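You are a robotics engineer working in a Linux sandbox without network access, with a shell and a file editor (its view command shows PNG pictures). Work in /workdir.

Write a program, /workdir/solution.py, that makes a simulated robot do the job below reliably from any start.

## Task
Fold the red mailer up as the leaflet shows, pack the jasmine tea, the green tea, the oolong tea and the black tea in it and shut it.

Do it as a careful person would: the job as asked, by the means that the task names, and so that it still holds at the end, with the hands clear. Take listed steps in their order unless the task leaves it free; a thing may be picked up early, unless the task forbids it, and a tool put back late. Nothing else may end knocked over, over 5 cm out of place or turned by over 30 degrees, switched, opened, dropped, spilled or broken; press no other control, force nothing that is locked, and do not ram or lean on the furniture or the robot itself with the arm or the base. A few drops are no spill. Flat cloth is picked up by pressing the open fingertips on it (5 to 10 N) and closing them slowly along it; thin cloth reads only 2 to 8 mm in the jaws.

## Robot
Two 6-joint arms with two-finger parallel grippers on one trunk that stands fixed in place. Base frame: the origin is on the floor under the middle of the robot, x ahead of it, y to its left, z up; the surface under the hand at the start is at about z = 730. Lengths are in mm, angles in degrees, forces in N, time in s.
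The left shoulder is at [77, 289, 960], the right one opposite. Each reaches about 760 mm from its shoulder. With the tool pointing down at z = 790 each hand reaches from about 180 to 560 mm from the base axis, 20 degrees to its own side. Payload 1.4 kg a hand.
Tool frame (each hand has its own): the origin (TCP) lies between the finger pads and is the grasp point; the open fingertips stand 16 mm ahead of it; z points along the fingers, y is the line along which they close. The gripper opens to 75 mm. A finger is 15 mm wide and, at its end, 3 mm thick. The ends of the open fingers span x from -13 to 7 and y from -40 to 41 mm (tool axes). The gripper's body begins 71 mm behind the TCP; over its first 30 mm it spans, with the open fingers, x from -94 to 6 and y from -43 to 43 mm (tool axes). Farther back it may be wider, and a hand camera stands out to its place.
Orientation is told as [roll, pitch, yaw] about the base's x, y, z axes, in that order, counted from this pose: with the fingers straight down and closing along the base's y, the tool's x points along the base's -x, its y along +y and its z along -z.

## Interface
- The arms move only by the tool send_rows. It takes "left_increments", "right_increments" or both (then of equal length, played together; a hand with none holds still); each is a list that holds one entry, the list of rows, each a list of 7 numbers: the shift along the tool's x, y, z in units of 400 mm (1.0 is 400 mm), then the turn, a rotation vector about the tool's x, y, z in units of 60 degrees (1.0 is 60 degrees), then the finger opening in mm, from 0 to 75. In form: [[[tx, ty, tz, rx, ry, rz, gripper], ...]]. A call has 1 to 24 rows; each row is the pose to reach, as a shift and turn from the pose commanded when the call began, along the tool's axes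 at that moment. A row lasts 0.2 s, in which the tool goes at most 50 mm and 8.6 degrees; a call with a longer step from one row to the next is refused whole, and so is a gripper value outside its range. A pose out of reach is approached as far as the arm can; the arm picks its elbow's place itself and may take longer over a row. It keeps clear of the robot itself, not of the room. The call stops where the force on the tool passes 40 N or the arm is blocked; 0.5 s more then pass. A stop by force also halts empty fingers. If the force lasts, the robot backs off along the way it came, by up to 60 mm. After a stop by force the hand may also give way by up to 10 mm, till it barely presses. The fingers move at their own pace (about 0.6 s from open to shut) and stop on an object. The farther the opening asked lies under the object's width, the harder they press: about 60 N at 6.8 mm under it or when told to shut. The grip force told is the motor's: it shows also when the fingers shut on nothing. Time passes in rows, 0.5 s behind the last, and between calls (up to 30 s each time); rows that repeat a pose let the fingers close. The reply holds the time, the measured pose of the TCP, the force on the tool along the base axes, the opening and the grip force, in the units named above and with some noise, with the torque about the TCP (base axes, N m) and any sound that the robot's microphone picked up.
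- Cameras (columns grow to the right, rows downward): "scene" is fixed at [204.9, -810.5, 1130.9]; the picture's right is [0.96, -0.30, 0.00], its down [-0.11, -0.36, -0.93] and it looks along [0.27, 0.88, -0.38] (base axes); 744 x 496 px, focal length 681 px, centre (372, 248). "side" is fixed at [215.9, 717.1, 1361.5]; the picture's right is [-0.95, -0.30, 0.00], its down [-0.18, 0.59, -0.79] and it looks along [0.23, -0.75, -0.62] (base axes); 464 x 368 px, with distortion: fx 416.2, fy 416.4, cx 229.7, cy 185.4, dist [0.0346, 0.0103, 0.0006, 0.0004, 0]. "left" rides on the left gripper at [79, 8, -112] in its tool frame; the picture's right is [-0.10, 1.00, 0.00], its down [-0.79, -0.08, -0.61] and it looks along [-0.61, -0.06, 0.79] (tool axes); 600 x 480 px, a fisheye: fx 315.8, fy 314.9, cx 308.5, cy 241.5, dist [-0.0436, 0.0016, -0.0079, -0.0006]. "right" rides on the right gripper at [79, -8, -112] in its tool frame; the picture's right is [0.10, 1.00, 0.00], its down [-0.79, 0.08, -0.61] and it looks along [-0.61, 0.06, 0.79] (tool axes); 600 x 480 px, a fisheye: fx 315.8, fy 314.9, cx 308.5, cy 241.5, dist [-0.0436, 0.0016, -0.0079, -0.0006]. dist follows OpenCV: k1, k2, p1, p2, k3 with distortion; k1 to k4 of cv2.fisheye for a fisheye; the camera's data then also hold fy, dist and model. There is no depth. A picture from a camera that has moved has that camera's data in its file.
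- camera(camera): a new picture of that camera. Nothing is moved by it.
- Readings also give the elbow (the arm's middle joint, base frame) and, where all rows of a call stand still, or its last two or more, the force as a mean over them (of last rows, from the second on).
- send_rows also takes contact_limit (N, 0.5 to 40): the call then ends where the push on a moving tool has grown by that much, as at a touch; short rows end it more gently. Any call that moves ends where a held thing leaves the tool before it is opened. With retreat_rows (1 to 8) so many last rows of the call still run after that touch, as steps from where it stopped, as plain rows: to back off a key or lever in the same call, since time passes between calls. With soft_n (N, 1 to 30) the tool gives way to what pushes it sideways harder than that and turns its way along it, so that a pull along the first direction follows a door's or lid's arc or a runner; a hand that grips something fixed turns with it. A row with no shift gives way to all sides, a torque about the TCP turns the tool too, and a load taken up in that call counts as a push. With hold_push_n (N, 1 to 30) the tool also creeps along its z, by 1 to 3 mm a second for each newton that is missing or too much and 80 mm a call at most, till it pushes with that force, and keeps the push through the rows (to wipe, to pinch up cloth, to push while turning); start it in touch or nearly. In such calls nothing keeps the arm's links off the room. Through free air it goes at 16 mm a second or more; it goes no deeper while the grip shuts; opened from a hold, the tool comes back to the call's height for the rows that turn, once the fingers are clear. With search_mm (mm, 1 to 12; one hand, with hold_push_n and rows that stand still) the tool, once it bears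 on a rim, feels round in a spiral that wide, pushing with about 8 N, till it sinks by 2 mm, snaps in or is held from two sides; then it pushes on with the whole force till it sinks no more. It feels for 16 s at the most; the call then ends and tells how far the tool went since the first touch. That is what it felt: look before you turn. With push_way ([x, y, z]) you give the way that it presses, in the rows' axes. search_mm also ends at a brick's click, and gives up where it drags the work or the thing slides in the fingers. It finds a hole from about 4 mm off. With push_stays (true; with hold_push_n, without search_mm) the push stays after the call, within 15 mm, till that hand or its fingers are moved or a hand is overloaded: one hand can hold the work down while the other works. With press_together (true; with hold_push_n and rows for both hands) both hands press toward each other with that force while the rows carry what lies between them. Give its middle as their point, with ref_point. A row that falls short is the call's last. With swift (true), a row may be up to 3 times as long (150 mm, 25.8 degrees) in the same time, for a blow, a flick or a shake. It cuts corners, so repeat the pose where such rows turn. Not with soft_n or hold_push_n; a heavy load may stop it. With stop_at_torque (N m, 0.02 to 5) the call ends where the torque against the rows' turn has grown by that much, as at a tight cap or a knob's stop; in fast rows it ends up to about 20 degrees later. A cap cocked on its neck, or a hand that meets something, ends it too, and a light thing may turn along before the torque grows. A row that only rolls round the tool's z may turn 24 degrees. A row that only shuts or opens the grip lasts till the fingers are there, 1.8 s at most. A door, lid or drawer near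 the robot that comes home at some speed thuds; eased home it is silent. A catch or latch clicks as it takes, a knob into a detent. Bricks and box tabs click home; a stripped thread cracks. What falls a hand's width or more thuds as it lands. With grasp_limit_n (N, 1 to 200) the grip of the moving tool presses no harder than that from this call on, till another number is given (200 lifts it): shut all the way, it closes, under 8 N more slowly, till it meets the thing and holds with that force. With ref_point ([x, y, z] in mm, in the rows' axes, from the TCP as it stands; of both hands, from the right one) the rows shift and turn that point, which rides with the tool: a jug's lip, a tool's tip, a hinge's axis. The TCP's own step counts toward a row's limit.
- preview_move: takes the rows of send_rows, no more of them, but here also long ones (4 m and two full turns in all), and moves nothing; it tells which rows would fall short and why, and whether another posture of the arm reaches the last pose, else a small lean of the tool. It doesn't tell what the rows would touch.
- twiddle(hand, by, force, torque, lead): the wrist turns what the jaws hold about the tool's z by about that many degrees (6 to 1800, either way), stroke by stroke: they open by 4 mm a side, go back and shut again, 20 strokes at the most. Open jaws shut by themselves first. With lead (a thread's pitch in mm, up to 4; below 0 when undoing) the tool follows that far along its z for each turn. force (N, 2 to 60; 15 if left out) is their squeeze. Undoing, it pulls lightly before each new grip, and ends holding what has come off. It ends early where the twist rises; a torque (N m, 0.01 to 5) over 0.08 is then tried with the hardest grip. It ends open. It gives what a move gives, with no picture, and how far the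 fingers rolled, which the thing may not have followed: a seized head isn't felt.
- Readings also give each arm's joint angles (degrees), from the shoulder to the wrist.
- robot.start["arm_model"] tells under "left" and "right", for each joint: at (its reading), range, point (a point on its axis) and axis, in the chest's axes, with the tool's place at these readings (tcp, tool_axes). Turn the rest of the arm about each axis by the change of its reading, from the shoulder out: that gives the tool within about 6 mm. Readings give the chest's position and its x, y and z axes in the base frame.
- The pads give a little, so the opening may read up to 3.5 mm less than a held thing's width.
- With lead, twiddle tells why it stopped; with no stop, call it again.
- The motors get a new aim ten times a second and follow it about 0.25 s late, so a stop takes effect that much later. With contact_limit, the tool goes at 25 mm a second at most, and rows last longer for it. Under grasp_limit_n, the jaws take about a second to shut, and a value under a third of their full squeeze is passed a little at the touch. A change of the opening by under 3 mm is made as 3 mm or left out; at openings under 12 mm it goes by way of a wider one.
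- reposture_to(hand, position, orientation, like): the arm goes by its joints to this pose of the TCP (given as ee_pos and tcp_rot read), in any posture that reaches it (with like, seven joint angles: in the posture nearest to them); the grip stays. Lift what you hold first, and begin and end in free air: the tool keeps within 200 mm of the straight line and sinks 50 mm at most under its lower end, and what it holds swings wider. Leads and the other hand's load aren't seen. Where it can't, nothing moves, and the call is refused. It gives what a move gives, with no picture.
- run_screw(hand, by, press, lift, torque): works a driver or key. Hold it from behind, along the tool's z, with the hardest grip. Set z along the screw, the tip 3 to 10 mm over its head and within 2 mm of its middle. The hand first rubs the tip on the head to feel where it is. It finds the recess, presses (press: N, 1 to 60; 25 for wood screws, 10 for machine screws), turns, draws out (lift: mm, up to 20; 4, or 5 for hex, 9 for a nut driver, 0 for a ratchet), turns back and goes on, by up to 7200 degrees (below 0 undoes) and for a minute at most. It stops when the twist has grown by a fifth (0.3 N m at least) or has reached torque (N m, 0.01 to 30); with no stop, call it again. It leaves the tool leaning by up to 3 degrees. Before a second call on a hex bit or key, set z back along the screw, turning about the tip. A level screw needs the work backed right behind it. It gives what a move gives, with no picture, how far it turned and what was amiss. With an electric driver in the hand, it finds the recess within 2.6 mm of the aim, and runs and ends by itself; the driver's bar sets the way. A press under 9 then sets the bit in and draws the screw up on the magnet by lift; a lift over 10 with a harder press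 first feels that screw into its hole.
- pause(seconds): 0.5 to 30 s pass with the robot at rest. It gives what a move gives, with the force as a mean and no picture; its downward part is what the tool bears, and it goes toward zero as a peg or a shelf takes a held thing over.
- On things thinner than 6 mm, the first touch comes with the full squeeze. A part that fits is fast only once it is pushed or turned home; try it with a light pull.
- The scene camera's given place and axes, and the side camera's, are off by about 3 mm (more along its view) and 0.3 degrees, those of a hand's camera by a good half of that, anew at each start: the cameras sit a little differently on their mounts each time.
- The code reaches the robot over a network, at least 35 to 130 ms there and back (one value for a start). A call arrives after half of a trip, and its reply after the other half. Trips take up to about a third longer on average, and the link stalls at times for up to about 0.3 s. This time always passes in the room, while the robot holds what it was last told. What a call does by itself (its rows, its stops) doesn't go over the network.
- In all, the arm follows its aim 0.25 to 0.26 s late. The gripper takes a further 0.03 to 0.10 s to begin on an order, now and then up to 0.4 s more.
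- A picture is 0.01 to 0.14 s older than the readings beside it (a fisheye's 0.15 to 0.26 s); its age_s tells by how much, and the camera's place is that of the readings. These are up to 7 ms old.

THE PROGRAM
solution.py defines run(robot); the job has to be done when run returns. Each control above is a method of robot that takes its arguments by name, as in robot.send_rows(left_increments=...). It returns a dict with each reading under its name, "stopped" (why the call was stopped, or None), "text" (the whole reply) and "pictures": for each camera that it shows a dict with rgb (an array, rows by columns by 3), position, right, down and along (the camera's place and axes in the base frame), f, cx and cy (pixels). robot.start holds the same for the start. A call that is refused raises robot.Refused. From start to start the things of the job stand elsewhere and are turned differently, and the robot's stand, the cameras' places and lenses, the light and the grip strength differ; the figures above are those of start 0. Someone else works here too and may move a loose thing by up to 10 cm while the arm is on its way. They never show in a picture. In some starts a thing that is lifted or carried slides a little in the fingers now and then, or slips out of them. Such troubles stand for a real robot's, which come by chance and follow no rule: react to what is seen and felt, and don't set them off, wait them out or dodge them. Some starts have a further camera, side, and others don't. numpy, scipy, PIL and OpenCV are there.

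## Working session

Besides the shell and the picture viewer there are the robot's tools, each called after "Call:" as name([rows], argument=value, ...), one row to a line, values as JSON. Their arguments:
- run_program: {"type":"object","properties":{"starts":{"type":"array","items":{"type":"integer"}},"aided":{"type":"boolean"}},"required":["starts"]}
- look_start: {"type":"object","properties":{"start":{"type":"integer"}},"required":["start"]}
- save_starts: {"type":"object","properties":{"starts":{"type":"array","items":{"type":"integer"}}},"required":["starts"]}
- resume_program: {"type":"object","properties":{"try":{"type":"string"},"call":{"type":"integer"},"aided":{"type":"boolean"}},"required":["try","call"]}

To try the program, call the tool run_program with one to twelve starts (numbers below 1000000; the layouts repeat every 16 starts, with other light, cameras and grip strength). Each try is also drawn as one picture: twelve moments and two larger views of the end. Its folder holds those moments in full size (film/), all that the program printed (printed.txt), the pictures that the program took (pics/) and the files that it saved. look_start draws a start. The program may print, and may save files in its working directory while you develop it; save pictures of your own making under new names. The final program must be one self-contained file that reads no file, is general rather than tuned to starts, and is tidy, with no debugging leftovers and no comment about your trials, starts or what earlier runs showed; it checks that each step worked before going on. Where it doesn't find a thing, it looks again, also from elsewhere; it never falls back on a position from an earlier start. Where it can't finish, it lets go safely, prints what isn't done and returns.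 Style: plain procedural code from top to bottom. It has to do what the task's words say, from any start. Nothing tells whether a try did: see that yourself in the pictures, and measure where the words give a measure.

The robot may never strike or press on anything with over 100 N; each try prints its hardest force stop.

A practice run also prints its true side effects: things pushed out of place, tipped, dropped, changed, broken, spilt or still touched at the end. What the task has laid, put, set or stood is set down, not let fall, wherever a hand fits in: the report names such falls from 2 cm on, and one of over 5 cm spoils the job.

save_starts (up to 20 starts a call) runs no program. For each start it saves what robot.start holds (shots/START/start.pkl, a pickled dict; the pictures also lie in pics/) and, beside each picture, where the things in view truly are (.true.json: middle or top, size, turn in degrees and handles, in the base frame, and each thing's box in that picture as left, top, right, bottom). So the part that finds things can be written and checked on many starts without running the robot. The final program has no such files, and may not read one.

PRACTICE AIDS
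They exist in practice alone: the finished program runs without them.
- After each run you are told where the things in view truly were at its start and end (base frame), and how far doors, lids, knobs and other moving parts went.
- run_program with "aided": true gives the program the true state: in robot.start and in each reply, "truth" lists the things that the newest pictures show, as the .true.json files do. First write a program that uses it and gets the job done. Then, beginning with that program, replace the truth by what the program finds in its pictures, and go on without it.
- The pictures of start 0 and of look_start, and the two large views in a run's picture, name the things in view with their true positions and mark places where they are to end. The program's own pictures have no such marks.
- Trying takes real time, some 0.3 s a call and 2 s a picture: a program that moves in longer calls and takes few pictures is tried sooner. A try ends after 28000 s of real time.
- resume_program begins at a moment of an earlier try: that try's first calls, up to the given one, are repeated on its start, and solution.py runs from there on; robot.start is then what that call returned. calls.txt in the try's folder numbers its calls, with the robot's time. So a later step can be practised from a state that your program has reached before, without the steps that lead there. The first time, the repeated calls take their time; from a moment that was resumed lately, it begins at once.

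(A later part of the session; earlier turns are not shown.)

```bash
cd /workdir; sed -n 1,380p src/f_steps.py
```

```text
# ---------------------------------------------------------------- finding things

def find_and_calibrate():
    """Find the flat blank, and learn from pictures of it how the arms and the cameras truly stand."""
    s.sightings = []
    for a in s.arm.values():
        a.true, a.mount, a.aim = a.read, a.told_mount, forward(a.read, a.aim_q)[0]
    s.box, _ = find_blank([snap(c, s.robot.start['pictures'][c]) for c in s.fixed])
    for h in HANDS:
        park(h)
    views = [snap(c) for c in s.fixed]
    box, share = find_blank(views)
    trace(f'blank {share:.2f}')
    if share < .3:
        box, share = find_blank(views + [snap(h) for h in HANDS])
    if share < .2:
        raise Trouble('the mailer is not to be seen')
    s.box = fit_mailer(views, box, {}, (10, 10, 4), {}, (3, .3), (12, 8, 6, 6)).box
    for c in s.fixed:
        sight(c)
    middle = apply(s.box, [50, 0, 0])
    shift = np.clip((middle - [440, 0, 0]) * [.6, .6, 0], [-35, -70, 0], [25, 70, 0])
    for h in HANDS:
        for x, y, z, yaw, pitch, lean in ((430, 150, 860, -10, 15, 40), (440, 60, 830, 10, 20, 0), (400, -20, 820, 45, 40, 5),
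                                          (330, 60, 830, 95, 5, 0), (430, 70, 810, 90, 42, -5), (450, 140, 810, 30, 0, 25)):
            poses = [at(shift * k + [x, SIDE[h] * y, z], attitude(h, yaw, pitch, lean), frame=np.eye(4)) for k in (1, .5, 0)]
            travel(h, max(poses, key=lambda M: min(ease(h, [M]), 10)), 60, hold=3)
            if sight(h) and len(s.sightings) % 2 == 0:
                calibrate()
        park(h)
    worst = calibrate()
    trace(f'calibrated {len(s.sightings)} {worst:.1f} {s.box[:3, 3]} {heading(s.box):.1f}')
    box = s.box
    survey(())
    if min(sum(seen[0] == h for seen in s.sightings) for h in HANDS) < 4 or max(np.divide(apart(box, s.box), (4, 1.5))) > 1:
        raise Trouble('the calibration has failed')
    s.box, s.calibrated = box, True


def find_teas():
    """Find the teas that are not yet packed; for one that is not seen well, look from elsewhere too."""
    names, views = [n for n in TEA_TINT if n not in dict(s.packed)], [snap(c) for c in s.fixed]
    for x, y, z, pitch, sure in ((335, 300, 920, 3, .56), (290, 390, 900, 0, .52), (450, 200, 940, 10, .3)):
        for h in HANDS:
            travel(h, rigid([x, SIDE[h] * y, z], turn(Y, -pitch) @ DOWN), 75, hold=3)
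        views += [snap(h) for h in HANDS]
        for name in names[:]:
            place, quality = find_tea(name, views, (455, 0, s.table), (235 if sure > .5 else 280, 520))
            trace(f'{name} {place[:2, 3]} {heading(place):.0f} {quality:.2f}')
            if quality > sure:
                s.teas[name] = place
                names.remove(name)
        if not names:
            break
    for h in HANDS:
        park(h)
    if names:
        raise Trouble(f'the {names[0]} is not to be seen')


# ---------------------------------------------------------------- the teas

def tea_grasp(yaw, pitch, lean, height):
    """The tool across a tea's width, in the tea's frame."""
    return at([0, 0, height], turn(Z, yaw) @ turn(Y, -pitch) @ turn(X, lean), frame=np.eye(4))


def crowding(name, place):
    """How unwelcome a place is for a tea because of the other teas."""
    return sum(max(0, 100 - norm((place - M)[:2, 3])) / 3 for n, M in s.teas.items() if n != name)


def plan_tea(name, goals, pitches):
    """The hand, grasp and goal that serve best to move a tea; goals are (place, how unwelcome)."""
    place, best = s.teas[name], (-99,)
    for h, yaw, pitch, lean in product(HANDS, (90, -90), pitches, (0, 6, -6, 12, -12, 20, -20)):
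        unhandy = abs(pitch - pitches[0]) / 15 + (lean / 7) ** 2 + 2 * (SIDE[h] * place[1, 3] < 0) + 9 * s.missed.count((name, h, pitch))
        if 14 - unhandy > best[0]:
            G, level = (tea_grasp(yaw, pitch, k, 5 + abs(lean) / 5) for k in (lean, 0))
            pick = min(ease(h, [place @ G, backed(place @ G, 35, 25)], 72, name), 14)
            for goal, unwelcome in goals:
                if pick - unhandy - unwelcome > best[0]:
                    goal = goal @ rigid(0, turn(Z, -yaw))
                    score = min(pick, ease(h, [goal @ level, backed(goal @ level, 30)], 56, name)) - unhandy - unwelcome
                    best = max(best, (score, h, pitch, G, level, goal), key=lambda b: b[0])
    trace(f'plan {name} {best[0]:.0f} {best[1:3]}')
    return best


def in_box(place):
    return bool(s.latched) and (np.abs(local(place)[:2, 3]) < (56, 88)).all()


def over_box():
    """The tool pose from which a hand's camera sees the whole floor of the box."""
    return at([0, 0, 110], turn(Y, -15))


def see_tea(h, name, near, span):
    """Bring a tea's place up to date from a hand's camera; tells how far and by what angle it lies from near."""
    place, quality = find_tea(name, [snap(h)], near[:3, 3], (span, span))
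    trace(f'close {name} {place[:2, 3]} {heading(place):.0f} {quality:.2f} {apart(place, near)[0]:.0f}')
    if quality < .3:
        s.teas.pop(name, None)
        raise Trouble(f'the {name} is not where it was')
    s.teas[name] = place @ rigid(0, turn(Z, 180 * (abs(wrap(heading(place) - heading(near))) > 90)))
    return apart(s.teas[name], near)


def move_tea(name, goals, pitches=(15, 0, 30, 42), height=35):
    """Pick a tea up and set it down on the best of the goals, whose x axes give the way of its long side."""
    for _ in range(4):
        score, *choice = plan_tea(name, goals, pitches)
        if score < -6:
            raise Trouble(f'the {name} is out of reach')
        h, pitch, G, level, goal = choice
        gap, lift = (58, 70) if in_box(s.teas[name]) else (72, 40)
        park(OTHER[h])
        travel(h, backed(s.teas[name] @ G, 35, lift - 15), gap, hold=3)
        if max(np.divide(see_tea(h, name, s.teas[name], 130), (20, 15))) < 1:
            break
    a, place = s.arm[h], s.teas.pop(name)
    s.missed.append((name, h, pitch))
    go(h, backed(place @ G, 20, lift - 25), backed(place @ G, 3, 8), place @ G, step=10, hold=2)
    if not 38 < grip(h, 10) < 52:
        raise Trouble(f'the {h} hand has missed the {name}')
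    trace('tea', h)
    a.holds = name, level
    s.missed.pop()
    go(h, backed(a.aim, lift / 8, lift), step=15)
    M = goal @ level
    if in_box(goal):
        seat = local(goal)
        approach(h, local(backed(M, height / 3, height)), a.gap)
        goal = s.box @ seat
        M = goal @ level
    travel(h, backed(M, height / 3, height), hold=3)
    trace('above', h)
    go(h, backed(M, 3, height / 3), backed(M, up=8), step=10, hold=1)
    go(h, backed(M, up=-1), step=3, hold=2)
    trace('down', h)
    a.holds, s.teas[name] = None, goal
    go(h, a.aim, gap=[54], hold=0)
    go(h, backed(a.aim, 6, height / 2), backed(a.aim, height / 3, height), step=15, hold=3)
    if in_box(goal):
        travel(h, over_box(), 75, hold=3)
    see_tea(h, name, goal, 30)


def station(y, heading, x=405):
    return on_table(x, y, heading)


def work_room():
    """A map, 4 mm to the pixel, of how far each spot of the table is from where the mailer and the hands will go."""
    mask = np.ones((240, 360), np.uint8)
    blank = [panel[3] for panel in PANELS.values()]
    left, right, wing, walls = ([(u0, v0), (u1, v0), (u1, v1), (u0, v1)] for u0, u1, v0, v1 in (
        (-30, 40, 200, 248), (-30, 40, -248, -200), (150, 225, 130, 215), (-115, 115, -190, 190)))
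    first, second = station(40, 6, s.work_x), station(45, 22, s.work_x)
    uses = [(dragged(first, t), blank + [left if s.first == L else right]) for t in np.linspace(0, 1, 15)] + [(first, [left, right]), (second, blank + [wing])]
    for box, shapes in uses + [(station(*p), [walls]) for p in ((35, 10), (-10, 20), (35, -13), (-25, 14))]:
        for shape in shapes:
            points = apply(box, np.c_[shape, np.zeros(len(shape))])
            cv2.fillPoly(mask, [np.int32((points[:, 1::-1] + [720, 0]) * 4)], 0, shift=4)
    return cv2.distanceTransform(mask, cv2.DIST_L2, 5) * 4


def tea_outline(place):
    return apply(place, [(x, y, 0) for x in (-23, 0, 23) for y in (-35, 0, 35)])


def make_room():
    """Move the teas that lie where the folding needs room a little aside."""
    find_teas()
    blank = apply(s.box, RIM_POINT)
    s.far = max(640, blank[:, 0].max() + 10)
    s.work_x = np.clip(s.far - 285, 355, 372)
    teas, s.teas = s.teas, {}
    s.first = max(HANDS, key=lambda side: min(plan_lift(side)[0], plan_drag(side, station(40, 6, s.work_x))[0] / 4) + 3 * SIDE[side])
    s.teas = teas
    known = np.vstack([blank] + [tea_outline(place) for place in s.teas.values()])
    low, high = known.min(0), known.max(0)
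    free = work_room()

    def clearance(place):
        i = np.clip((tea_outline(place)[:, :2] + [0, 720]) / 4 + .5, 0, [239, 359]).astype(int)
        return free[i[:, 0], i[:, 1]].min()

    for name in sorted(s.teas, key=lambda n: clearance(s.teas[n])):
        place = s.teas[name]
        if clearance(place) < 8:
            goals = []
            for x in np.arange(max(low[0] + 40, 270), high[0] - 30, 15):
                for y in np.arange(low[1] + 14, 480, 15):
                    goal = on_table(x, y, np.degrees(np.arctan2(y - 300, x - 60)) * (y > 0))
                    goals.append((goal, norm((goal - place)[:2, 3]) / 100 + max(0, 20 - clearance(goal @ rigid(0, turn(Z, 90)))) / 2 + crowding(name, goal)))
            goals = sorted(goals, key=lambda g: g[1])[:40:4]
            move_tea(name, [(goal, unwelcome - goals[0][1]) for goal, unwelcome in goals])


# ---------------------------------------------------------------- the folding

def hold(h, place):
    """The hand takes its own side of the mailer, the other lets go, and the mailer is slid to place and pressed down."""
    other = OTHER[h]

    def slide(k, goal):
        if max(np.divide(apart(s.box, goal), (12, 4))) > 1:
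            if not s.arm[OTHER[k]].holds:
                park(OTHER[k])
            swing([k], {}, goal, down=2)

    if not s.arm[h].holds:
        if h in s.latched:
            name, G = 'floor', at([0, SIDE[h] * 89, 35], turn(Y, -35), frame=np.eye(4))
        else:
            name, G = h + ' inner', grasp(h + ' inner', -10, 30, 25)
        if s.arm[other].holds and s.arm[other].holds[0].endswith('inner'):
            grips = {h: (name, G), other: s.arm[other].holds}
            slide(other, max((between(s.box, place, t) for t in (0, .25, .5, .75, 1)), key=lambda box: min(
                10, *(ease(k, [backed(box @ carried(n, s.angles) @ K, 40, 15)]) for k, (n, K) in grips.items()))))
            anchor(other)
        take(h, name, G, force=20 if h in s.latched else 40, unsure={} if h in s.latched else {name: 6})
        if h not in s.latched and bend(h + ' outer') > 10:
            swing([h], {h + ' outer': 0, name: 58})
    if s.arm[other].holds:
        let_go(other)
    slide(h, place)
    anchor(h)


def plan_lift(side):
    """The hand and attitude that serve best to give the flat inner wall of a side its first bend."""
    g, options = SIDE[side], []
    for h in HANDS:
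        for yaw, u in product((0, 180), (0, 20)):
            for pitch in (25, 17, 33, 10, 41):
                rot = turn(Z, yaw) @ turn(Y, -pitch)
                poses = [lever_pose((u, g * 151), -g * Y, rot, *k) for k in ((0, 72), (-10, 72, 55), (23, 56), (46, 44))]
                poses.append(rigid(-40 * X) @ poses[0])  # where the command lies while the fingertip presses
                options.append((min(ease(h, poses, 72), 14) - abs(pitch - 25) / 8 - abs(u) / 8 - 2 * (h != side), h, rot, u))
    return max(options, key=lambda o: o[0])


def dragged(goal, t):
    """The mailer's place part way to goal; a wide turn is made mostly before it comes near the robot."""
    shifted = between(s.box, goal, t ** 2 if apart(s.box, goal)[1] > 75 else t)
    return rigid(shifted[:3, 3], between(s.box, goal, t)[:3, :3])


def plan_drag(side, goal):
    """The hand and grasp that bring the mailer farthest toward goal by a side's inner wall, and how far that is."""
    g, name = SIDE[side], side + ' inner'
    grasps = [(h, grasp(name, 0, 27, slant * toe, toe), abs(slant - 22) / 8 + 3 * (h != side))
              for h in HANDS for toe in (1, -1) for slant in (25, 12, 38, 0)]

    def holding(h, G, t, angle, gap=5):
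        M = dragged(goal, t) @ carried(name, {name: angle}) @ G
        return ease(h, [M] if gap == 5 else [backed(rigid(dragged(goal, t)[:3, 1] * g * 36 * (angle < 50)) @ M, 40 * (angle > 50), 20)], gap)

    options = []
    for h, G, unhandy in grasps:
        least, way = holding(h, G, 0, 48 if bend(name) < 45 else 68, 36), 0
        for t in np.linspace(0, 1, 11):
            here = min(least, holding(h, G, t, 80))
            if here < 6:
                break
            least, way = here, t
        curl = 0 if side in s.curled else np.clip(max(holding(h, G, t, 135) for t in (0, way)), 0, 14)
        options.append((way * 30 + min(least, 14) + curl - unhandy, h, G, way))
    score, h, G, way = max(options, key=lambda o: o[0])
    if way < 1:
        way = max((min(10, holding(h, G, t, 58, 30), max(min(holding(k, K, t, 68, 36), holding(k, K, min(t + .3, 1), 80))
                                                         for k, K, _ in grasps)), t) for t in np.arange(0, way + .01, .1))[1]
    curl = max((min(holding(h, G, t, 135), 14), t) for t in (0, way))
    return score, h, G, way, None if curl[0] < 5 or side in s.curled else curl[1]


def free_hand(h):
    if s.arm[h].holds:
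        let_go(h)
    if not s.arm[OTHER[h]].holds:
        park(OTHER[h])


def curl_side(side):
    """Bend the inner wall of a side up, bring the mailer to the middle by it and crease it well."""
    g, name = SIDE[side], side + ' inner'
    goal = station(40, 6, s.work_x)
    if bend(name) < 23:
        score, h, rot, u = plan_lift(side)
        trace(f'lift {side} {h} {score:.0f} {u} {rot[:, 2]}')
        free_hand(h)
        wrench(h, name, (u, g * 151), 62, rot, (46, 46))
    for _ in range(4):
        score, h, G, way, curl = plan_drag(side, goal)
        trace(f'take {side} {h} {score:.0f} {way:.1f} {curl}')
        free_hand(h)
        if bend(name) < 45:
            take(h, name, G, {name: 48}, (0, g * 36, 0), 36)
        else:
            take(h, name, G, {name: bend(name) + 10}, gap=40)
        if s.arm[OTHER[h]].holds:
            let_go(OTHER[h])
            park(OTHER[h])
        swing([h], {name: 80}, hold=0)
        for t, place in [(t, dragged(goal, t)) for t in np.linspace(0, way, int(apart(s.box, goal)[1] / 30) + 2)]:
            if t:
                swing([h], {}, place)
            if curl is not None and t >= curl:
                swing([h], {side + ' top': 55})
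                swing([h], {side + ' top': 0}, hold=0)
                s.curled.add(side)
                curl = None
        swing([h], {name: 58})
        if way < 1 or h != side:
            let_go(h)
            s.angles[name] = 58 if side in s.curled else 38
        survey(HANDS, {name: 10})
        if way == 1 and side in s.curled:
            return
    raise Trouble('the mailer could not be brought to the middle')


def raise_back():
    """Crease the left wing, and by it crank the back wall far over."""
    wing = 'left wing'
    if bend('back') > 55:
        return
    hold(R, station(45, 22, s.work_x))
    if bend('back') < 12:
        if bend(wing) < 21:
            rots = [turn(Y, -pitch) for pitch in (32, 38, 44)]
            rot = max(rots, key=lambda r: min(ease(L, [lever_pose((180, 75), -Y, r, *k) for k in ((0, 72), (42, 44))], 72), 5))
            wrench(L, wing, (180, 75), 57, rot, (42, 42))
        take(L, wing, grasp(wing, 182, 25, -11), {wing: 48}, (0, 36, 0), 36)
        swing([L], {'back': 30, wing: 30})
    else:
        take(L, wing, grasp(wing, 182, 25, -11), {}, (0, 45, 0), 40, unsure={'back': 6, wing: 6})
    swing([L], {'back': 70, wing: 8})
    swing(HANDS, {}, station(-12, 20, 402))
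    anchor(R)
    regrip(L, grasp(wing, 182, 8, -58), 50)
    swing([L], {'back': 110, wing: 3})
    swing([L], {'back': 142, wing: 0})
    swing([L], {'back': 76, wing: -4})
    let_go(L, back=60)
    s.angles.update({'back': 66, wing: 10})
    survey([L], {'back': 10, 'lid': 4, wing: 8})
    require('back', 55)


def raise_front():
    """Crease the front wall, push it over, and press it down hard enough for it to stand upright."""
    hold(R, station(35, 10, 402))
    if bend('front') < 17:
        wrench(L, 'front', (-50, 50), 64, attitude(L, 90, 25), (24, 34, 34))
    if bend('front') < 62:
        rot, point = attitude(L, 90, 20, -25), (2, -18, 16)
        travel(L, at([-130, 40, 25], rot, point), 36)
        go(L, at([-120, 40, 9], rot, point), step=10)
        overfold(L, 'front', 40, 45, [(11, rot), (90, rot), (155, attitude(L, 90, 20, -10)), (100, rot)], point)
        go(L, backed(s.arm[L].aim, 40, 30), force=np.zeros(3), hold=2)
        s.angles['front'] = 73
        survey([L], {'front': 10})
        require('front', 55)
    A, B = aimed(L, 0, 30, -90), aimed(L, 0, 10, -90)
    poses, forces = arc('front', 30, 50, [(min(62, bend('front') - 10), A), (100, A), (143, B)])
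    travel(L, backed(poses[0], 15, 15), 0)
    go(L, poses[0], step=10)
    push(L, poses, forces)
    go(L, arc('front', 30, 50, [(140, B), (158, B)])[0][-1], force=s.box[:3, :3] @ [.3, 0, -.95] * 26, step=4, lever=TIP, hold=11)
    trace('forced', L)
    go(L, poses[-1], force=forces[-1], lever=TIP, step=5, hold=0)
    push(L, poses[:1:-1], np.zeros((len(poses) - 2, 3)))
    go(L, backed(s.arm[L].aim, 30, 20), hold=2)
    s.angles.update({'front': 89, 'left front ear': -34, 'right front ear': -34})
```

```bash
cd /workdir; sed -n 380,680p src/f_steps.py; cat tmp/ed.py; cat tmp/a6.py
```

```text
    s.angles.update({'front': 89, 'left front ear': -34, 'right front ear': -34})
    survey([L], {'front': 6, 'left front ear': 10, 'right front ear': 10, 'back': 3})
    require('front', 78)


def fold_front_ear(h):
    fold(h, h + ' front ear', -85, 35, [(-62, -10, 15, -85), (-40, -10, 15, -85), (20, -45, 45, -105), (90, -100, 40, -95),
                                        (168, -110, 40, -95), (110, -100, 40, -95)], 78)


def right_front(h):
    """Push the front wall upright again."""
    rot = aimed(h, 0, 30, -90)
    keys = [(min(62, bend('front') - 8), rot), (96, rot), (78, rot)]
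    first = arc('front', SIDE[h] * 40, 45, keys)[0][0]
    travel(h, backed(first, 15, 15), 0)
    go(h, first, step=10)
    overfold(h, 'front', SIDE[h] * 40, 45, keys)
    s.angles['front'] = 89
    go(h, backed(s.arm[h].aim, 30, 40), force=np.zeros(3), hold=2)


def astride(h, v, z, tilt, u=34, point=TIP):
    return at([u, SIDE[h] * v, z], turn(X, -SIDE[h] * tilt) @ turn(Y, -54), point)


def raise_side(h):
    """Carry the outer wall of a side upright once, so that it stays raised."""
    if not s.arm[h].holds:
        take(h, h + ' inner', grasp(h + ' inner', -10, 30, 25))
    for outer, inner in ((30, 45), (60, 28), (94, 12), (50, 45)):
        swing([h], {h + ' outer': outer, h + ' inner': inner}, hold=0)
    let_go(h, back=25, up=28)
    s.angles.update({h + ' outer': 38, h + ' inner': 52})


def roll_side(h):
    """Scoop the side up between the open jaws, roll its inner wall in over the ears and rock it home."""
    if rolled(h):
        approach(h, local(astride(h, 80, 75, 6)), 50)
    else:
        if bend(h + ' outer') < 33:
            raise_side(h)
        approach(h, local(astride(h, 186, 54, 50)), 48, {h + ' outer': 8, h + ' inner': 8, 'front': 4, 'back': 4})
        require(h + ' outer', 30)
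        for v, z, tilt, gap in ((160, 59, 50, 48), (130, 68, 50, 48), (103, 68, 48, 50), (74, 62, 45, 52), (73, 50, 31, 46)):
            go(h, astride(h, v, z, tilt), gap=gap, step=10, hold=0)
            trace(str((v, z)), h)
            if tilt == 45 and not s.latched:
                s.angles.update({h + ' outer': 85, h + ' top': 60, h + ' inner': 60})
                swing([OTHER[h]], {'back': 89}, down=6)
    for v, z, tilt, gap in ((74, 42, 17, 39), (76.5, 36, 6, 32), (84.5, 31, 0, 15)):
        go(h, astride(h, v, z, tilt), gap=gap, step=10, hold=0)
        trace(str((v, z)), h)
    s.angles.update({h + ' outer': 90, h + ' top': 85, h + ' inner': 95, h + ' front ear': 90, h + ' back ear': 90})


def bear(h, poses):
    """Go through the poses while pressing down with 30 N, and then drop the push; a stop only ends the press."""
    with suppress(Trouble):
        follow(h, poses, hold=0, hold_push_n=30, push_way=(s.arm[h].command[:3, :3].T @ -Z).tolist())
    trace('bore', h, THROAT)
    rest(h)


def flatten(h):
    """Shut the jaws on the double wall so that they press it flat, but lightly, for it has to slide in them."""
    forces = []
    for gap in (7, 7, 7.4) * 3:
        go(h, s.arm[h].aim, gap=[12], hold=1)
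        go(h, s.arm[h].aim, gap=[gap], hold=1)
        forces.append(call('pause', seconds=1)[h + '_gripper_force'])
        trace('flat', h, THROAT)
        if opening(h) < 8.5 and 4 < forces[-1] < 15:
            return
    if max(forces) < 1.5:
        raise Trouble(f'the {h} wall is not between the jaws')


def latch(h):
    """Press the ridge of a side down with the gripper's throat: first with the inner wall hanging free, which sets the
    ridge's crease, and then with the wall squeezed flat, so that both tabs click into their slots."""
    heard, inward = s.heard, s.box[:3, 1] * -SIDE[h] * 2

    def pose(roll, z=62):
        return astride(h, 86, z, -roll, -42, THROAT)

    go(h, pose(4, 68), step=4, lever=THROAT, grasp_limit_n=200)
    for _ in range(5):
        go(h, pose(5), force=-Z * 10, hold=2)
        go(h, pose(3), gap=[24], hold=2)
        go(h, pose(3), force=inward - Z * 24, hold=2)
        bear(h, [pose(roll) for roll in [3] * 8 + [5, 6, 4, 2] * 4])
        if s.heard < heard + 2:
            go(h, pose(1, 64), force=-Z * 2, lever=THROAT, gap=[18], hold=2)
            flatten(h)
            go(h, pose(1), force=inward - Z * 22, hold=2)
            bear(h, [pose(1)] * 10)
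        if s.heard >= heard + 2:
            s.latched.add(h)
            break
    go(h, astride(h, 89, 72, 0, -42, THROAT), gap=[30], hold=0)
    go(h, backed(s.arm[h].aim, up=45), hold=2)
    if h not in s.latched:
        raise Trouble(f'the {h} wall has not clicked home')
    s.angles.update({'front': 90, 'back': 90})
    survey([h], {'front': 4, 'back': 4})


def left_ears():
    hold(R, station(-10, 20, 400))
    survey([L], {'back': 3})
    fold_front_ear(L)
    fold(L, 'left back ear', 87, 36, [(-22, -90, 45, 30), (30, -90, 45, 30), (90, -45, 40, 35), (168, -10, 50, 20), (110, -45, 42, 30)], 78)


def right_ears():
    """The back ear is bent only half way, to serve as a handle."""
    hold(L, station(30, -15))
    survey([R], {'back': 3})
    fold(R, 'right back ear', 87, 36, [(-20, -90, 45, 10), (30, -75, 45, 10), (90, -55, 45, 10), (112, -45, 45, 10), (70, -60, 45, 10)], 48)
    fold_front_ear(R)
    right_front(R)


def rolled(h):
    return bend(h + ' outer') > 70 and bend(h + ' top') + bend(h + ' inner') > 140


def left_wall():
    """The right hand holds the back wall upright by its ear while the left hand rolls its side in."""
    if L in s.latched:
        return
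    place = station(38, -12, 408)
    if bend('left top') < 20:
        hold(L, place)
        survey([R], {'right back ear': 5, 'back': 5, 'front': 4})
    take(R, 'right back ear', grasp('right back ear', 90, 34, -36))
    swing([R], {'back': 89 if rolled(L) else 77}, None if s.arm[L].holds else place, down=6)
    roll_side(L)
    latch(L)


def lean_lid(h):
    """Push the upright lid back a little, so that its wing is out of the way of the side."""
    front, back = (at(apply(carried('lid', {'back': 90, 'lid': lid}), [200, SIDE[h] * 65, 2]), aimed(h, -50, 60, -60)) for lid in (26, -30))
    travel(h, front, 0)
    go(h, back, step=12, hold=2)
    trace('leant', h)
    go(h, front, step=20)
    s.angles['lid'] = -6


def right_wall():
    if R in s.latched:
        return
    hold(L, station(-25, 14))
    survey([R], {'right back ear': 5, 'back': 4, 'lid': 3})
    if not rolled(R):
        if bend('lid') > 4 or 12 < bend('right outer') < 33:
            lean_lid(R)
        fold(R, 'right back ear', 97, 36, [(0, -50, 46, -95), (168, -50, 46, -95), (110, -50, 46, -95)], 78)
    roll_side(R)
    let_go(L)
    park(L)
    latch(R)


def leave_at(place, within):
    """See that the box stands at place, with both hands off it."""
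    if max(np.divide(apart(s.box, place), (within, within / 2.5))) > 1 or s.arm[R].holds or s.arm[L].holds:
        hold(R, place)
        let_go(R)
        survey(HANDS, {'back': 2, 'lid': 3})


def look_into_box(name):
    """Look for a tea in the box, on its floor and on top of the others."""
    travel(L, over_box(), 75, hold=3)
    views = [snap(L)]
    place, quality = max((find_tea(name, views, apply(s.box, [0, 0, z]), (70, 90)) for z in (2, 22)), key=lambda found: found[1])
    trace(f'inside {name} {local(place)[:3, 3]} {quality:.2f}')
    if quality > .35 and in_box(place):
        s.teas[name] = place
    park(L)


def seated(name, slots):
    offsets = [inv(slot) @ s.teas[name] for slot, _ in slots]
    return any((np.abs(D[:3, 3]) < (15, 10, 5)).all() and abs(wrap(heading(D) - 90, 180)) < 14 for D in offsets)


def pack(name):
    """Lay a tea into the box: two lie side by side on the floor, two on top of them."""
    leave_at(station(0, 0), 30)
    if name not in s.teas:
        look_into_box(name)
    if name not in s.teas:
        find_teas()
    layer, second = divmod(len(s.packed), 2)
    sides = [-s.packed[-1][1]] if second else [1, -1]

    def slots():
        return [(s.box @ rigid([1, g * 31, 2 + 20 * layer]), 1. * (g * s.teas[name][1, 3] < 0)) for g in sides]

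    for _ in range(3):
        if not seated(name, slots()):
            if plan_tea(name, slots(), [36])[0] < 6:
                spots = [on_table(x, np.sign(s.teas[name][1, 3]) * y, 0) for x in (380, 440, 500) for y in (200, 260)]
                move_tea(name, [(spot, crowding(name, spot)) for spot in spots])
            move_tea(name, slots(), [36], 66 - 16 * layer)
    if not seated(name, slots()):
        raise Trouble(f'the {name} does not lie in its place')
    s.packed.append((name, np.sign(local(s.teas.pop(name))[1, 3])))


def fold_wing(h):
    fold(h, h + ' wing', 161, 38, [(-25, -50, 50, 50), (90, -45, 60, 45), (177, -22, 71, 42), (115, -40, 62, 45)], 85)


def fold_flaps():
    """The right hand holds the lid through its wing while the left hand folds the other wing and the tuck flap."""
    leave_at(station(8, -8, 392), 12)
    take(R, 'right wing', grasp('right wing', 165, -12, -15), {'right wing': 0}, (0, -75, 20), 40, 50,
         {'lid': 3, 'right wing': 6, 'left wing': 6})
    swing([R], {'lid': max(bend('lid'), 0)})
    anchor(R, 4)
    fold_wing(L)
    fold(L, 'tuck', -40, 43, [(-24, 0, 35, 0), (90, 0, 35, 0), (155, 0, 55, 0), (105, 0, 55, 0)], 77)


def fold_last_wing():
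    """The left hand holds the front wall while the right hand folds its wing."""
    if not s.arm[R].holds:
        leave_at(station(8, -8, 392), 20)
    take(L, 'front', inv(carried('front', s.angles)) @ at([-55, 45, 40], pointing(-90, 40, -90), frame=np.eye(4)), {}, (-8, 18, 32), 24)
    anchor(L, 8)
    if s.arm[R].holds:
        let_go(R, 40, 75)
    fold_wing(R)
    let_go(L, 24, 40)


def corner(h, lid, tuck, tilt, slack=0, radius=35):
    """The tool pose and opening that put the near fingertip on the tuck flap and the far finger behind the lid."""
    front = apply(carried('tuck', {'back': 90, 'lid': lid, 'tuck': tuck}), [224 + radius, 0, 0])
    inner, lean = 180 - tuck - lid + tilt, max(0, lid - tilt)
    gap = radius * (sin(inner) + cos(inner) * sin(lean) / cos(lean)) + 2 + slack
    return at(front, pointing(0, tilt, -SIDE[h] * 90), (2, -SIDE[h] * gap / 2, 16)), gap


def on_lid(h, lid, tilt, gap, back=33):
    """The tool pose that puts the far fingertip on the lid."""
    B = apply(carried('lid', {'back': 90, 'lid': lid}), [224 - back, 0, 0])
    return at(B, pointing(0, tilt, -SIDE[h] * 90), (2, SIDE[h] * gap / 2, 16))


def tuck_in(h):
    """Pinch the tuck flap toward the lid, and carry both down till the flap is behind the front wall."""
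    leave_at(station(8, -8, 392), 22)
    park(OTHER[h])
    rot, point = pointing(0, 18, -SIDE[h] * 90), (2, -SIDE[h] * 27, 16)
    keys = [(min(bend('tuck'), 90) - 15, rot), (136, rot)]
    approach(h, local(backed(arc('tuck', 0, 36, keys, point)[0][0], 20)), 54)
    poses, forces = arc('tuck', 0, 36, keys, point)
    go(h, poses[0], step=10, grasp_limit_n=20)
    shift = lead(h, poses, [-Z * 1.7 * norm(force) for force in forces], point)
    trace('rammed', h, point)
    poses, gaps = zip(*[corner(h, 0, 136, 18, slack) for slack in (15, 10, 5, 0)])
    follow(h, [rigid(shift) @ M for M in poses], gaps, [s.arm[h].force], hold=3)
    trace('pinched', h)
    for part in ((4, 8, 12, 16), (20, 25, 30, 35), (40, 45, 50, 55), (60, 65, 70)):
        poses, gaps = zip(*[corner(h, lid, 136, np.interp(lid, [10, 70], [18, 48])) for lid in part])
        follow(h, poses, gaps, -Z * 2, hold=1)
        trace(f'carried {apply(inv(s.box) @ poses[-1], TIP)}', h)
    follow(h, [on_lid(h, 71 + k, 44 - 5.5 * k, gap) for k, gap in enumerate(np.linspace(28, 48, 9))], 48, hold=0)
    trace('opened', h)


def shut(h):
    """Bring the lid down with its flaps inside the walls, and press it home."""
    if bend('lid') < 35:
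        tuck_in(h)
    else:
        approach(h, local(backed(on_lid(h, bend('lid'), 0, 48), up=25)), 48)
        go(h, on_lid(h, min(bend('lid'), 78), 0, 48), on_lid(h, 78, 0, 48), step=6, hold=0)
    follow(h, [on_lid(h, lid, 0, 48) for lid in (82, 86, 90)], forces=-Z * 8, lever=(2, SIDE[h] * 24, 16), hold=4)
    trace('pressed', h, (2, SIDE[h] * 24, 16))
    height = tip(h, (2, SIDE[h] * 24, 16))[2]
    go(h, backed(s.arm[h].aim, up=60), force=[np.zeros(3)], step=10, hold=3)
    trace('free', h)
    s.angles.update({'lid': min(90, 134 - .75 * height), 'tuck': 90, 'left wing': 90, 'right wing': 90})
    park(h)
    survey(HANDS, {'lid': 10})
    require('lid', 80)
    if height > 63:
        raise Trouble('the lid does not go all the way down')
FILES={k:'/workdir/src/'+v for k,v in dict(a='a_math.py',b='b_model.py',c='c_arm.py',d='d_see.py',e='e_job.py',f='f_steps.py',g='g_run.py').items()}
FILES['dev']='/workdir/dev.py'
def sub(a,b):
    hits=[(f,open(f).read()) for f in FILES.values()]; n=sum(t.count(a) for f,t in hits)
    assert n==1,(a,n)
    for f,t in hits:
        if a in t: open(f,'w').write(t.replace(a,b))
def body(name,new):
    hits=[f for k,f in FILES.items() if k!='dev' and '\ndef %s('%name in open(f).read()]; assert len(hits)==1,name
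    t=open(hits[0]).read(); i=t.index('\ndef %s('%name)+1; j=t.find('\n\n\n',i)
    new=new.strip('\n')
    if j<0: t=t[:i]+new+'\n' if new else t[:i].rstrip('\n')+'\n'
    else: t=t[:i]+new+t[j:] if new else t[:i]+t[j+3:]
    open(hits[0],'w').write(t)
from audit import *
import audit as A
def rep(stand=24,marg=8,j3=50):
    for (k,h),w in worst.items():
        bad={n:v for n,v in w.items() if v[0]<dict(marg=marg,j3=j3,stand=stand,arm=14)[n]}
        if bad: print('  ',k,h[0],*(f'{n}={v[0]} {v[1]}' for n,v in bad.items()))
    worst.clear()
if __name__=='__main__':
  runs=['/workdir/runs/117_start34']
  for n in sys.argv[1:]:
    print(n); audit(n,runs,P=((0,0,0),)); rep()
```

```bash
cd /workdir; cp -r src old/v120; grep -n "## left_ears" -A22 runs/117_start37/log.txt | cut -c1-230 | head -60
```

```text
105:## left_ears call 400 t 588.5 real 734
106-swung r [ -11.5 -171.9   24.2] g 1.9 32.8 F [-5.5, 1.7, 3.4]  T 397 -14 18 1 front=90 rfe=-34 back=57 ri=57 lw=28 lid=6
107-  sv 406 off [6. 1.] 0.4 moved 3 2 q 0.93 1s back 57/57 lw 15/28
108-over l [-49.1  57.9  26.7] g 0.0 28.8 F [4.7, -1.9, -1.9]  T 411 -22 15  front=108 lfe=4 rfe=-34 lt=1 li=56 ri=58
109-  sv 423 off [10.  4.] 1.5 moved 18 2 q 0.69 5s front 75/114? lfe 89/5
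110-over l [66.2 55.  32.3] g 0.0 28.1 F [-0.3, 0.4, -3.1]  T 409 -21 16  rfe=-34 back=43 lbe=165 ri=58 lw=28 lid=6
111-  sv 439 off [6. 2.] 0.7 moved 7 0 q 0.89 1s back 43/43? lfe 89/5 lbe 97/89
112-## right_ears call 439 t 647.0 real 826
113-  sv 444 off [6. 0.] 0.8 moved 2 0 q 0.84 1s lfe 89/5 li 58/56
114-  off 445 left [  3.   19.7  -4.5 -16.3   2.7   2.8] [-0.1, -0.8, 3.7] []
115-  ! 445 left hand out of reach, approached as far as the arm can: row 1 (row 1: the arm would meet the robot's body; short by 4.0 mm and 1.0 degrees)
116-TROUBLE the move ended early: out of reach [('right_ears', 1733), ('hold', 1464), ('take', 1184), ('go', 511), ('follow', 501), ('play', 491), ('send', 39), ('send', 441)] T 408 -21 16  lfe=5 rfe=-34 lt=1 li=56 lbe=89 ri=58
117-  sv 465 off [6. 3.] 0.8 moved 3 0 q 0.94 3s front 91/90 back 43/43 lid 7/6? tuck 0/0? lfe 43/5 lbe 89/89 lo 1/0 li 57/56 lw 28/28 rfe -34/-34 rbe 1/1 ro 0/0 ri 58/58 rw 1/0
118-  sv 469 off [5. 3.] 0.8 moved 2 0 q 0.95 1s lfe 43/5 li 57/56
119-  off 470 left [  2.5  19.1  -3.9 -16.6   2.7   2.5] [0.6, 1.5, 4.2] []
120-  ! 470 left hand out of reach, approached as far as the arm can: row 1 (row 1: the arm would meet the robot's body; short by 4.0 mm and 1.0 degrees)
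121-TROUBLE the move ended early: out of reach [('right_ears', 1733), ('hold', 1464), ('take', 1184), ('go', 511), ('follow', 501), ('play', 491), ('send', 39), ('send', 441)] T 408 -21 16  front=90 lfe=5 rfe=-34 lt=1 li=56 back=4
122-  sv 488 off [6. 3.] 0.8 moved 1 0 q 0.94 3s front 91/90 back 42/43 lid 7/6? tuck -0/0? lfe 43/5 lbe 89/89 lo 1/0 li 57/56 lw 28/28 rfe -34/-34 rbe 1/1 ro 0/0 ri 58/58 rw 1/0
123-  sv 492 off [5. 3.] 0.8 moved 1 0 q 0.95 1s lfe 43/5 li 57/56
124-  off 493 left [  2.6  18.8  -4.1 -15.9   2.4   2.6] [1.5, 0.6, 2.7] []
125-  ! 493 left hand out of reach, approached as far as the arm can: row 2 (row 2: the arm would meet the robot's body; short by 8.0 mm and 1.0 degrees)
126-TROUBLE the move ended early: out of reach [('right_ears', 1733), ('hold', 1464), ('take', 1184), ('go', 511), ('follow', 501), ('play', 491), ('send', 39), ('send', 441)] T 408 -21 16  front=90 lfe=5 rfe=-34 lt=1 li=56 back=4
127-  sv 510 off [6. 3.] 0.8 moved 1 0 q 0.94 3s front 91/90 back 42/43 lid 7/6? tuck -0/0? lfe 43/5 lbe 89/89 lo 1/0 li 57/56 lw 28/28 rfe -34/-34 rbe 1/1 ro -0/0 ri 58/58 rw 1/0
```

```bash
cd /workdir; for k in 28 29 30 31 32 33 34 35 36 38 39; do echo "== $k"; grep "## left_ears" -A9 runs/117_start$k/log.txt | grep -E "over|sv" | cut -c1-200 | head -4; done; cat runs/120*/log.txt | cut -c1-200 | head -40
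```

```text
== 28
  sv 370 off [-14.   7.] 0.4 moved 3 1 q 0.88 1s back 57/57
over l [-48.5  57.1  29.7] g 0.0 29.9 F [-4.0, 3.0, 2.0]  T 417 -9 19  li=57 lfe=163 front=79 rfe=-31 ri=58
  sv 387 off [-14.   8.] 0.4 moved 1 0 q 0.89 1s front 79/79? lfe 90/88
over l [67.  55.4 32.7] g 0.0 30.6 F [1.8, 0.0, -3.4]  T 417 -9 19  lfe=88 lbe=163 lw=12 back=50 rfe=-30 ri=58
== 29
  sv 270 off [-2. -1.] -0.4 moved 8 1 q 0.98 1s back 62/64
over l [-48.4  55.9  29.1] g 0.0 38.6 F [-5.9, 1.9, 2.5]  T 405 -1 18  rfe=-34 lfe=165 ri=58 front=80 li=56
  sv 287 off [-1.  0.] 0.3 moved 1 0 q 0.95 1s front 79/80? lfe 92/89
over l [63.6 58.  30.7] g 0.0 38.0 F [-3.2, 5.0, 3.0]  T 405 -2 18  rfe=-34 lfe=89 ri=57 lbe=161 back=50 lw=12
== 30
  sv 309 off [-5. -2.] 0.6 moved 4 0 q 0.91 1s back 61/63
over l [-48.5  58.6  27.7] g 0.0 0.0 F [5.4, -0.8, -2.0]  T 423 -14 16  lfe=4 front=107 lt=1 li=56 ri=58 rfe=-31
  sv 326 off [-5.  1.] 0.4 moved 15 3 q 0.80 1s front 88/114? lfe 41/4
over l [-49.3  57.4  28.8] g 0.0 0.1 F [-4.8, 3.2, 1.8]  T 416 -15 19 1 lfe=151 front=76 lt=1 li=56 ro=-2 ri=59 rfe=-30
== 31
  sv 288 off [-6.  1.] -0.2 moved 4 1 q 0.93 1s back 62/64
over l [-48.4  56.   28.8] g 0.0 29.0 F [-4.1, 2.2, 2.0]  T 406 -5 19  ri=57 lfe=164 rfe=-36 li=56 front=81
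  sv 305 off [-6.  2.] -0.1 moved 1 0 q 0.89 1s front 81/81? lfe 89/88
over l [63.1 56.6 32.4] g 0.0 28.2 F [-2.0, 3.9, 2.2]  T 406 -5 19  ri=57 lfe=88 rfe=-36 back=51 lbe=160 lw=15
== 32
  sv 284 off [ 2. -2.] 0.1 moved 7 1 q 0.96 1s back 63/64
over l [-47.8  55.5  28.5] g 0.0 42.5 F [-5.5, 0.6, 1.8]  T 399 -1 19  li=56 lfe=163 front=80 rfe=-37 ri=58 rbe=-1
  sv 301 off [ 1. -1.] 0.0 moved 1 0 q 0.94 1s front 80/80? lfe 89/88
over l [62.8 55.2 33.1] g 0.0 43.0 F [-2.9, 2.4, 2.6]  T 398 -1 19  lfe=88 lbe=157 back=50 rfe=-37 lw=15 ri=57 rbe=-1
== 33
  sv 266 off [-8.  3.] -0.1 moved 6 1 q 0.91 1s back 61/61
over l [-49.1  57.2  27.9] g 0.0 41.8 F [-3.8, 2.3, 1.2]  T 404 -5 19  lfe=165 li=57 ri=57 rbe=-1 rfe=-37 front=81
  sv 283 off [-6.  3.] 0.0 moved 1 0 q 0.93 1s front 80/81? lfe 89/89
over l [63.4 57.7 32.4] g 0.0 41.7 F [-4.4, 4.6, 2.2]  T 404 -5 19  lfe=89 ri=57 rbe=-1 rfe=-36 back=49 lbe=157 lw=15
== 34
  sv 272 off [-4. -2.] 0.1 moved 3 1 q 0.99 1s back 64/64
over l [-48.6  55.5  27.6] g 0.0 27.9 F [-7.1, 2.4, 2.2]  T 405 -4 19  rfe=-35 ri=58 front=80 lfe=167 li=57
  sv 289 off [-4.  0.] 0.0 moved 2 0 q 0.91 1s front 80/80? lfe 91/90
over l [61.  57.  31.9] g 0.0 27.6 F [-3.6, 3.2, 1.4]  T 405 -4 19  rfe=-34 ri=58 back=49 lfe=90 lbe=154 lw=14
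== 35
  sv 310 off [-5.  3.] -0.3 moved 3 1 q 0.92 1s back 58/59
over l [-49.2  58.3  26.4] g 0.0 25.4 F [5.0, -3.2, -2.4]  T 408 -14 18  ri=58 li=56 rfe=-35 lfe=168 front=81
  sv 327 off [-6.  4.] 0.3 moved 1 0 q 0.89 1s front 80/81? lfe 88/88
over l [63.9 54.7 32.7] g 0.0 24.9 F [-4.3, 4.3, 1.6]  T 408 -14 18  ri=58 rfe=-35 lfe=88 lbe=159 back=46 lw=24 lid=7
== 36
  sv 264 off [ 6. -1.] -0.2 moved 8 1 q 0.90 2s back 61/63
over l [-48.2  56.1  30. ] g 0.0 28.3 F [-4.2, 1.0, 1.5]  T 398 -5 18  li=55 lfe=167 rbe=-1 ri=57 rfe=-37 front=81
  sv 281 off [ 8. -0.] 0.4 moved 2 0 q 0.89 1s front 80/81? lfe 93/90
over l [64.2 54.1 34. ] g 0.0 28.5 F [0.6, -0.6, 2.3]  T 398 -5 18  lbe=160 lfe=90 ri=57 back=50 rfe=-37 lw=13
== 38
  sv 255 off [ 3. -1.] -0.4 moved 4 1 q 0.97 1s back 64/65
over l [-47.5  56.   28.3] g 0.0 31.4 F [-3.8, 3.9, 2.2]  T 399 -8 19  rfe=-36 lfe=165 front=81 ri=58 li=56
  sv 272 off [4. 1.] -0.5 moved 1 0 q 0.92 1s front 80/81? lfe 90/89
over l [61.8 55.5 32.5] g 0.0 31.7 F [-3.1, 3.7, 1.7]  T 398 -8 19  rfe=-36 lfe=89 ri=57 back=51 lbe=157 lw=13
== 39
  sv 285 off [-3.  2.] 0.3 moved 6 2 q 0.76 1s front 93/73 back 62/64 rfe -34/-1
over l [-46.3  57.9  27.1] g 0.0 42.7 F [-5.6, 2.2, 1.6]  T 398 -8 18  li=57 lfe=152 ri=56 front=64
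  sv 301 off [1. 1.] 0.4 moved 3 0 q 0.92 1s front 65/64? lfe 86/83 rfe -34/-1
over l [62.6 56.2 31.7] g 0.0 42.8 F [-3.3, 4.5, 1.8]  T 398 -9 18  lw=13 lbe=160 back=52 lfe=83 ri=57
## left_ears call 400 t 588.0 real 396
swung r [  -8.5 -173.3   24.5] g 1.9 32.5 F [-4.8, 2.2, 2.5]  T 395 -16 19  rfe=1 back=61 ri=57 rbe=-1 lw=18
  sv 406 off [5. 1.] 0.6 moved 4 0 q 0.83 2s front 31/0 back 58/61 rfe -34/1
  ! 408 left hand out of reach, approached as far as the arm can: row 1 (row 1: the arm would meet the robot's body; short by 10.0 mm and 2.0 degrees)
TROUBLE the move ended early: out of reach [('left_ears', 1732), ('fold_front_ear', 1626), ('fold', 1158), ('sweep', 1148), ('go', 511), ('follow', 501), ('play', 491), ('send', 39), ('send', 441)] T 
  sv 428 off [7. 3.] 0.8 moved 2 0 q 0.95 5s front 0/0 back 60/61 lid 2/0 tuck 1/0 lfe 0/0? lbe -0/-1 lo 0/0 li 57/56 lw 19/18 rfe 1/1 rbe -1/-1 ro -0/0 ri 57/57 rw 2/0
  sv 432 off [8. 4.] 0.9 moved 1 0 q 0.93 1s ri 57/57
took r [ -10.3 -173.3   25.9] g 1.9 33.8 F [4.7, 0.8, -0.3]  T 393 -18 19  rfe=1 back=61 ri=57 rbe=-1 lw=18
  sv 440 off [8. 1.] 0.7 moved 3 0 q 0.95 1s back 60/61
  ! 442 stopped in row 4 (left hand): the force on the tool passed its limit at 44 N (the readings are from after the stop); the commanded pose is now the measured one
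TROUBLE the move ended early: stopped in row 4 (left hand): the force on the tool passed its limit at 44 N (the readings are from after the stop); the commanded pose is now the measured one [('left_ea
  off 446 left [  4.2 -16.1  -2.5  18.8   1.7   4.9] [2.2, -2.1, -3.4] []
  ! 446 left hand out of reach, approached as far as the arm can: row 1 (row 1: the arm would meet the robot's body; short by 8.0 mm and 1.0 degrees)
  ! 447 left hand out of reach, approached as far as the arm can: row 1 (row 1: the arm would meet the robot's body; short by 33.0 mm and 1.0 degrees)
  sv 465 off [7. 3.] 0.5 moved 1 0 q 0.95 5s front 0/0 back 60/61 lid 1/0 tuck 1/0 lfe -0/0 lbe -1/-1 lo 0/0 li 57/56 lw 19/18 rfe 1/1 rbe -1/-1 ro -0/0 ri 58/58 rw 1/0
  sv 469 off [8. 4.] 0.5 moved 2 0 q 0.93 1s ri 57/58
took r [  -9.3 -173.9   26.7] g 1.9 34.1 F [-1.3, -0.7, 0.2]  T 394 -17 19  rfe=1 back=61 ri=57 rbe=-1 lw=18
  sv 477 off [8. 1.] 0.5 moved 2 0 q 0.95 1s back 61/61
aim [-85. 123.  -8.] err [-13.  28.  10.] ff [0. 0. 0.] holder [ 0. -2. -1.]  T 394 -17 19  rfe=1 li=56 ri=57 rbe=-1
aim [-85. 124.  -3.] err [-13.  27.   5.] ff [0. 0. 0.] holder [ 0. -2. -1.]  T 394 -17 19  rfe=1 li=56 ri=57 rbe=-1
  near stand 481 left -1
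  off 482 left [ -1.    2.9   3.2 -20.1   1.6  -6.4] [0.1, -0.6, -2.5] ['right_increments']
  ! 482 stopped in row 2 (left hand): the force on the tool passed its limit at 45 N (the readings are from after the stop); the commanded pose is now the measured one
TROUBLE the move ended early: stopped in row 2 (left hand): the force on the tool passed its limit at 45 N (the readings are from after the stop); the commanded pose is now the measured one [('left_ea
  off 486 left [  6.1 -19.   -1.2  23.5  -0.6   8.1] [0.1, 1.9, 1.9] []
  ! 486 left hand out of reach, approached as far as the arm can: row 1 (row 1: the arm would meet the robot's body; short by 20.0 mm and 2.0 degrees)
  ! 487 left hand out of reach, approached as far as the arm can: row 1 (row 1: the arm would meet the robot's body; short by 42.0 mm and 2.0 degrees)
  ! 488 left hand out of reach, approached as far as the arm can: row 1 (row 1: the arm would meet the robot's body; short by 5.0 mm and 1.0 degrees)
  sv 504 off [6. 3.] 0.9 moved 3 1 q 0.96 5s front -0/0 back 60/61 lid 2/0 tuck 2/0 lfe -0/0 lbe -1/-1 lo -0/0 li 57/56 lw 19/18 rfe 2/1 rbe -0/-1 ro -0/0 ri 57/58 rw 2/0
  sv 508 off [8. 4.] 1.0 moved 2 0 q 0.93 1s ri 57/58
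took r [  -9.4 -173.5   25.7] g 1.9 32.8 F [2.7, -1.0, -0.6]  T 400 -19 18  rfe=1 back=61 ri=57 rbe=-1 lw=18
  sv 516 off [7. 1.] 0.6 moved 4 0 q 0.97 1s back 60/61
aim [-85. 123.  -8.] err [-2. 14. 12.] ff [0. 0. 0.] holder [ 1. -4. -2.]  T 406 -20 17  rfe=1 li=56 ri=58 rbe=-1
aim [-85. 124.  -4.] err [-2. 13.  7.] ff [0. 0. 0.] holder [ 1. -4. -2.]  T 407 -20 17  rfe=1 li=56 ri=58 rbe=-1
  near stand 520 left -3
aim [-83. 113.   0.] err [ 3. 18.  7.] ff [-0.  -0.1  0.3] holder [ 2. -6. -2.]  T 412 -23 16  rfe=1 li=56 ri=58 rbe=-1
  near stand 521 left -15
  ! 522 left hand out of reach, approached as far as the arm can: row 1 (row 1: the arm would meet the robot's body; short by 5.0 mm and 3.0 degrees)
END T 411 -23 16  rfe=1 li=56 lbe=-1 ri=58 lw=18
real 613 clock 779.1 calls 532
```

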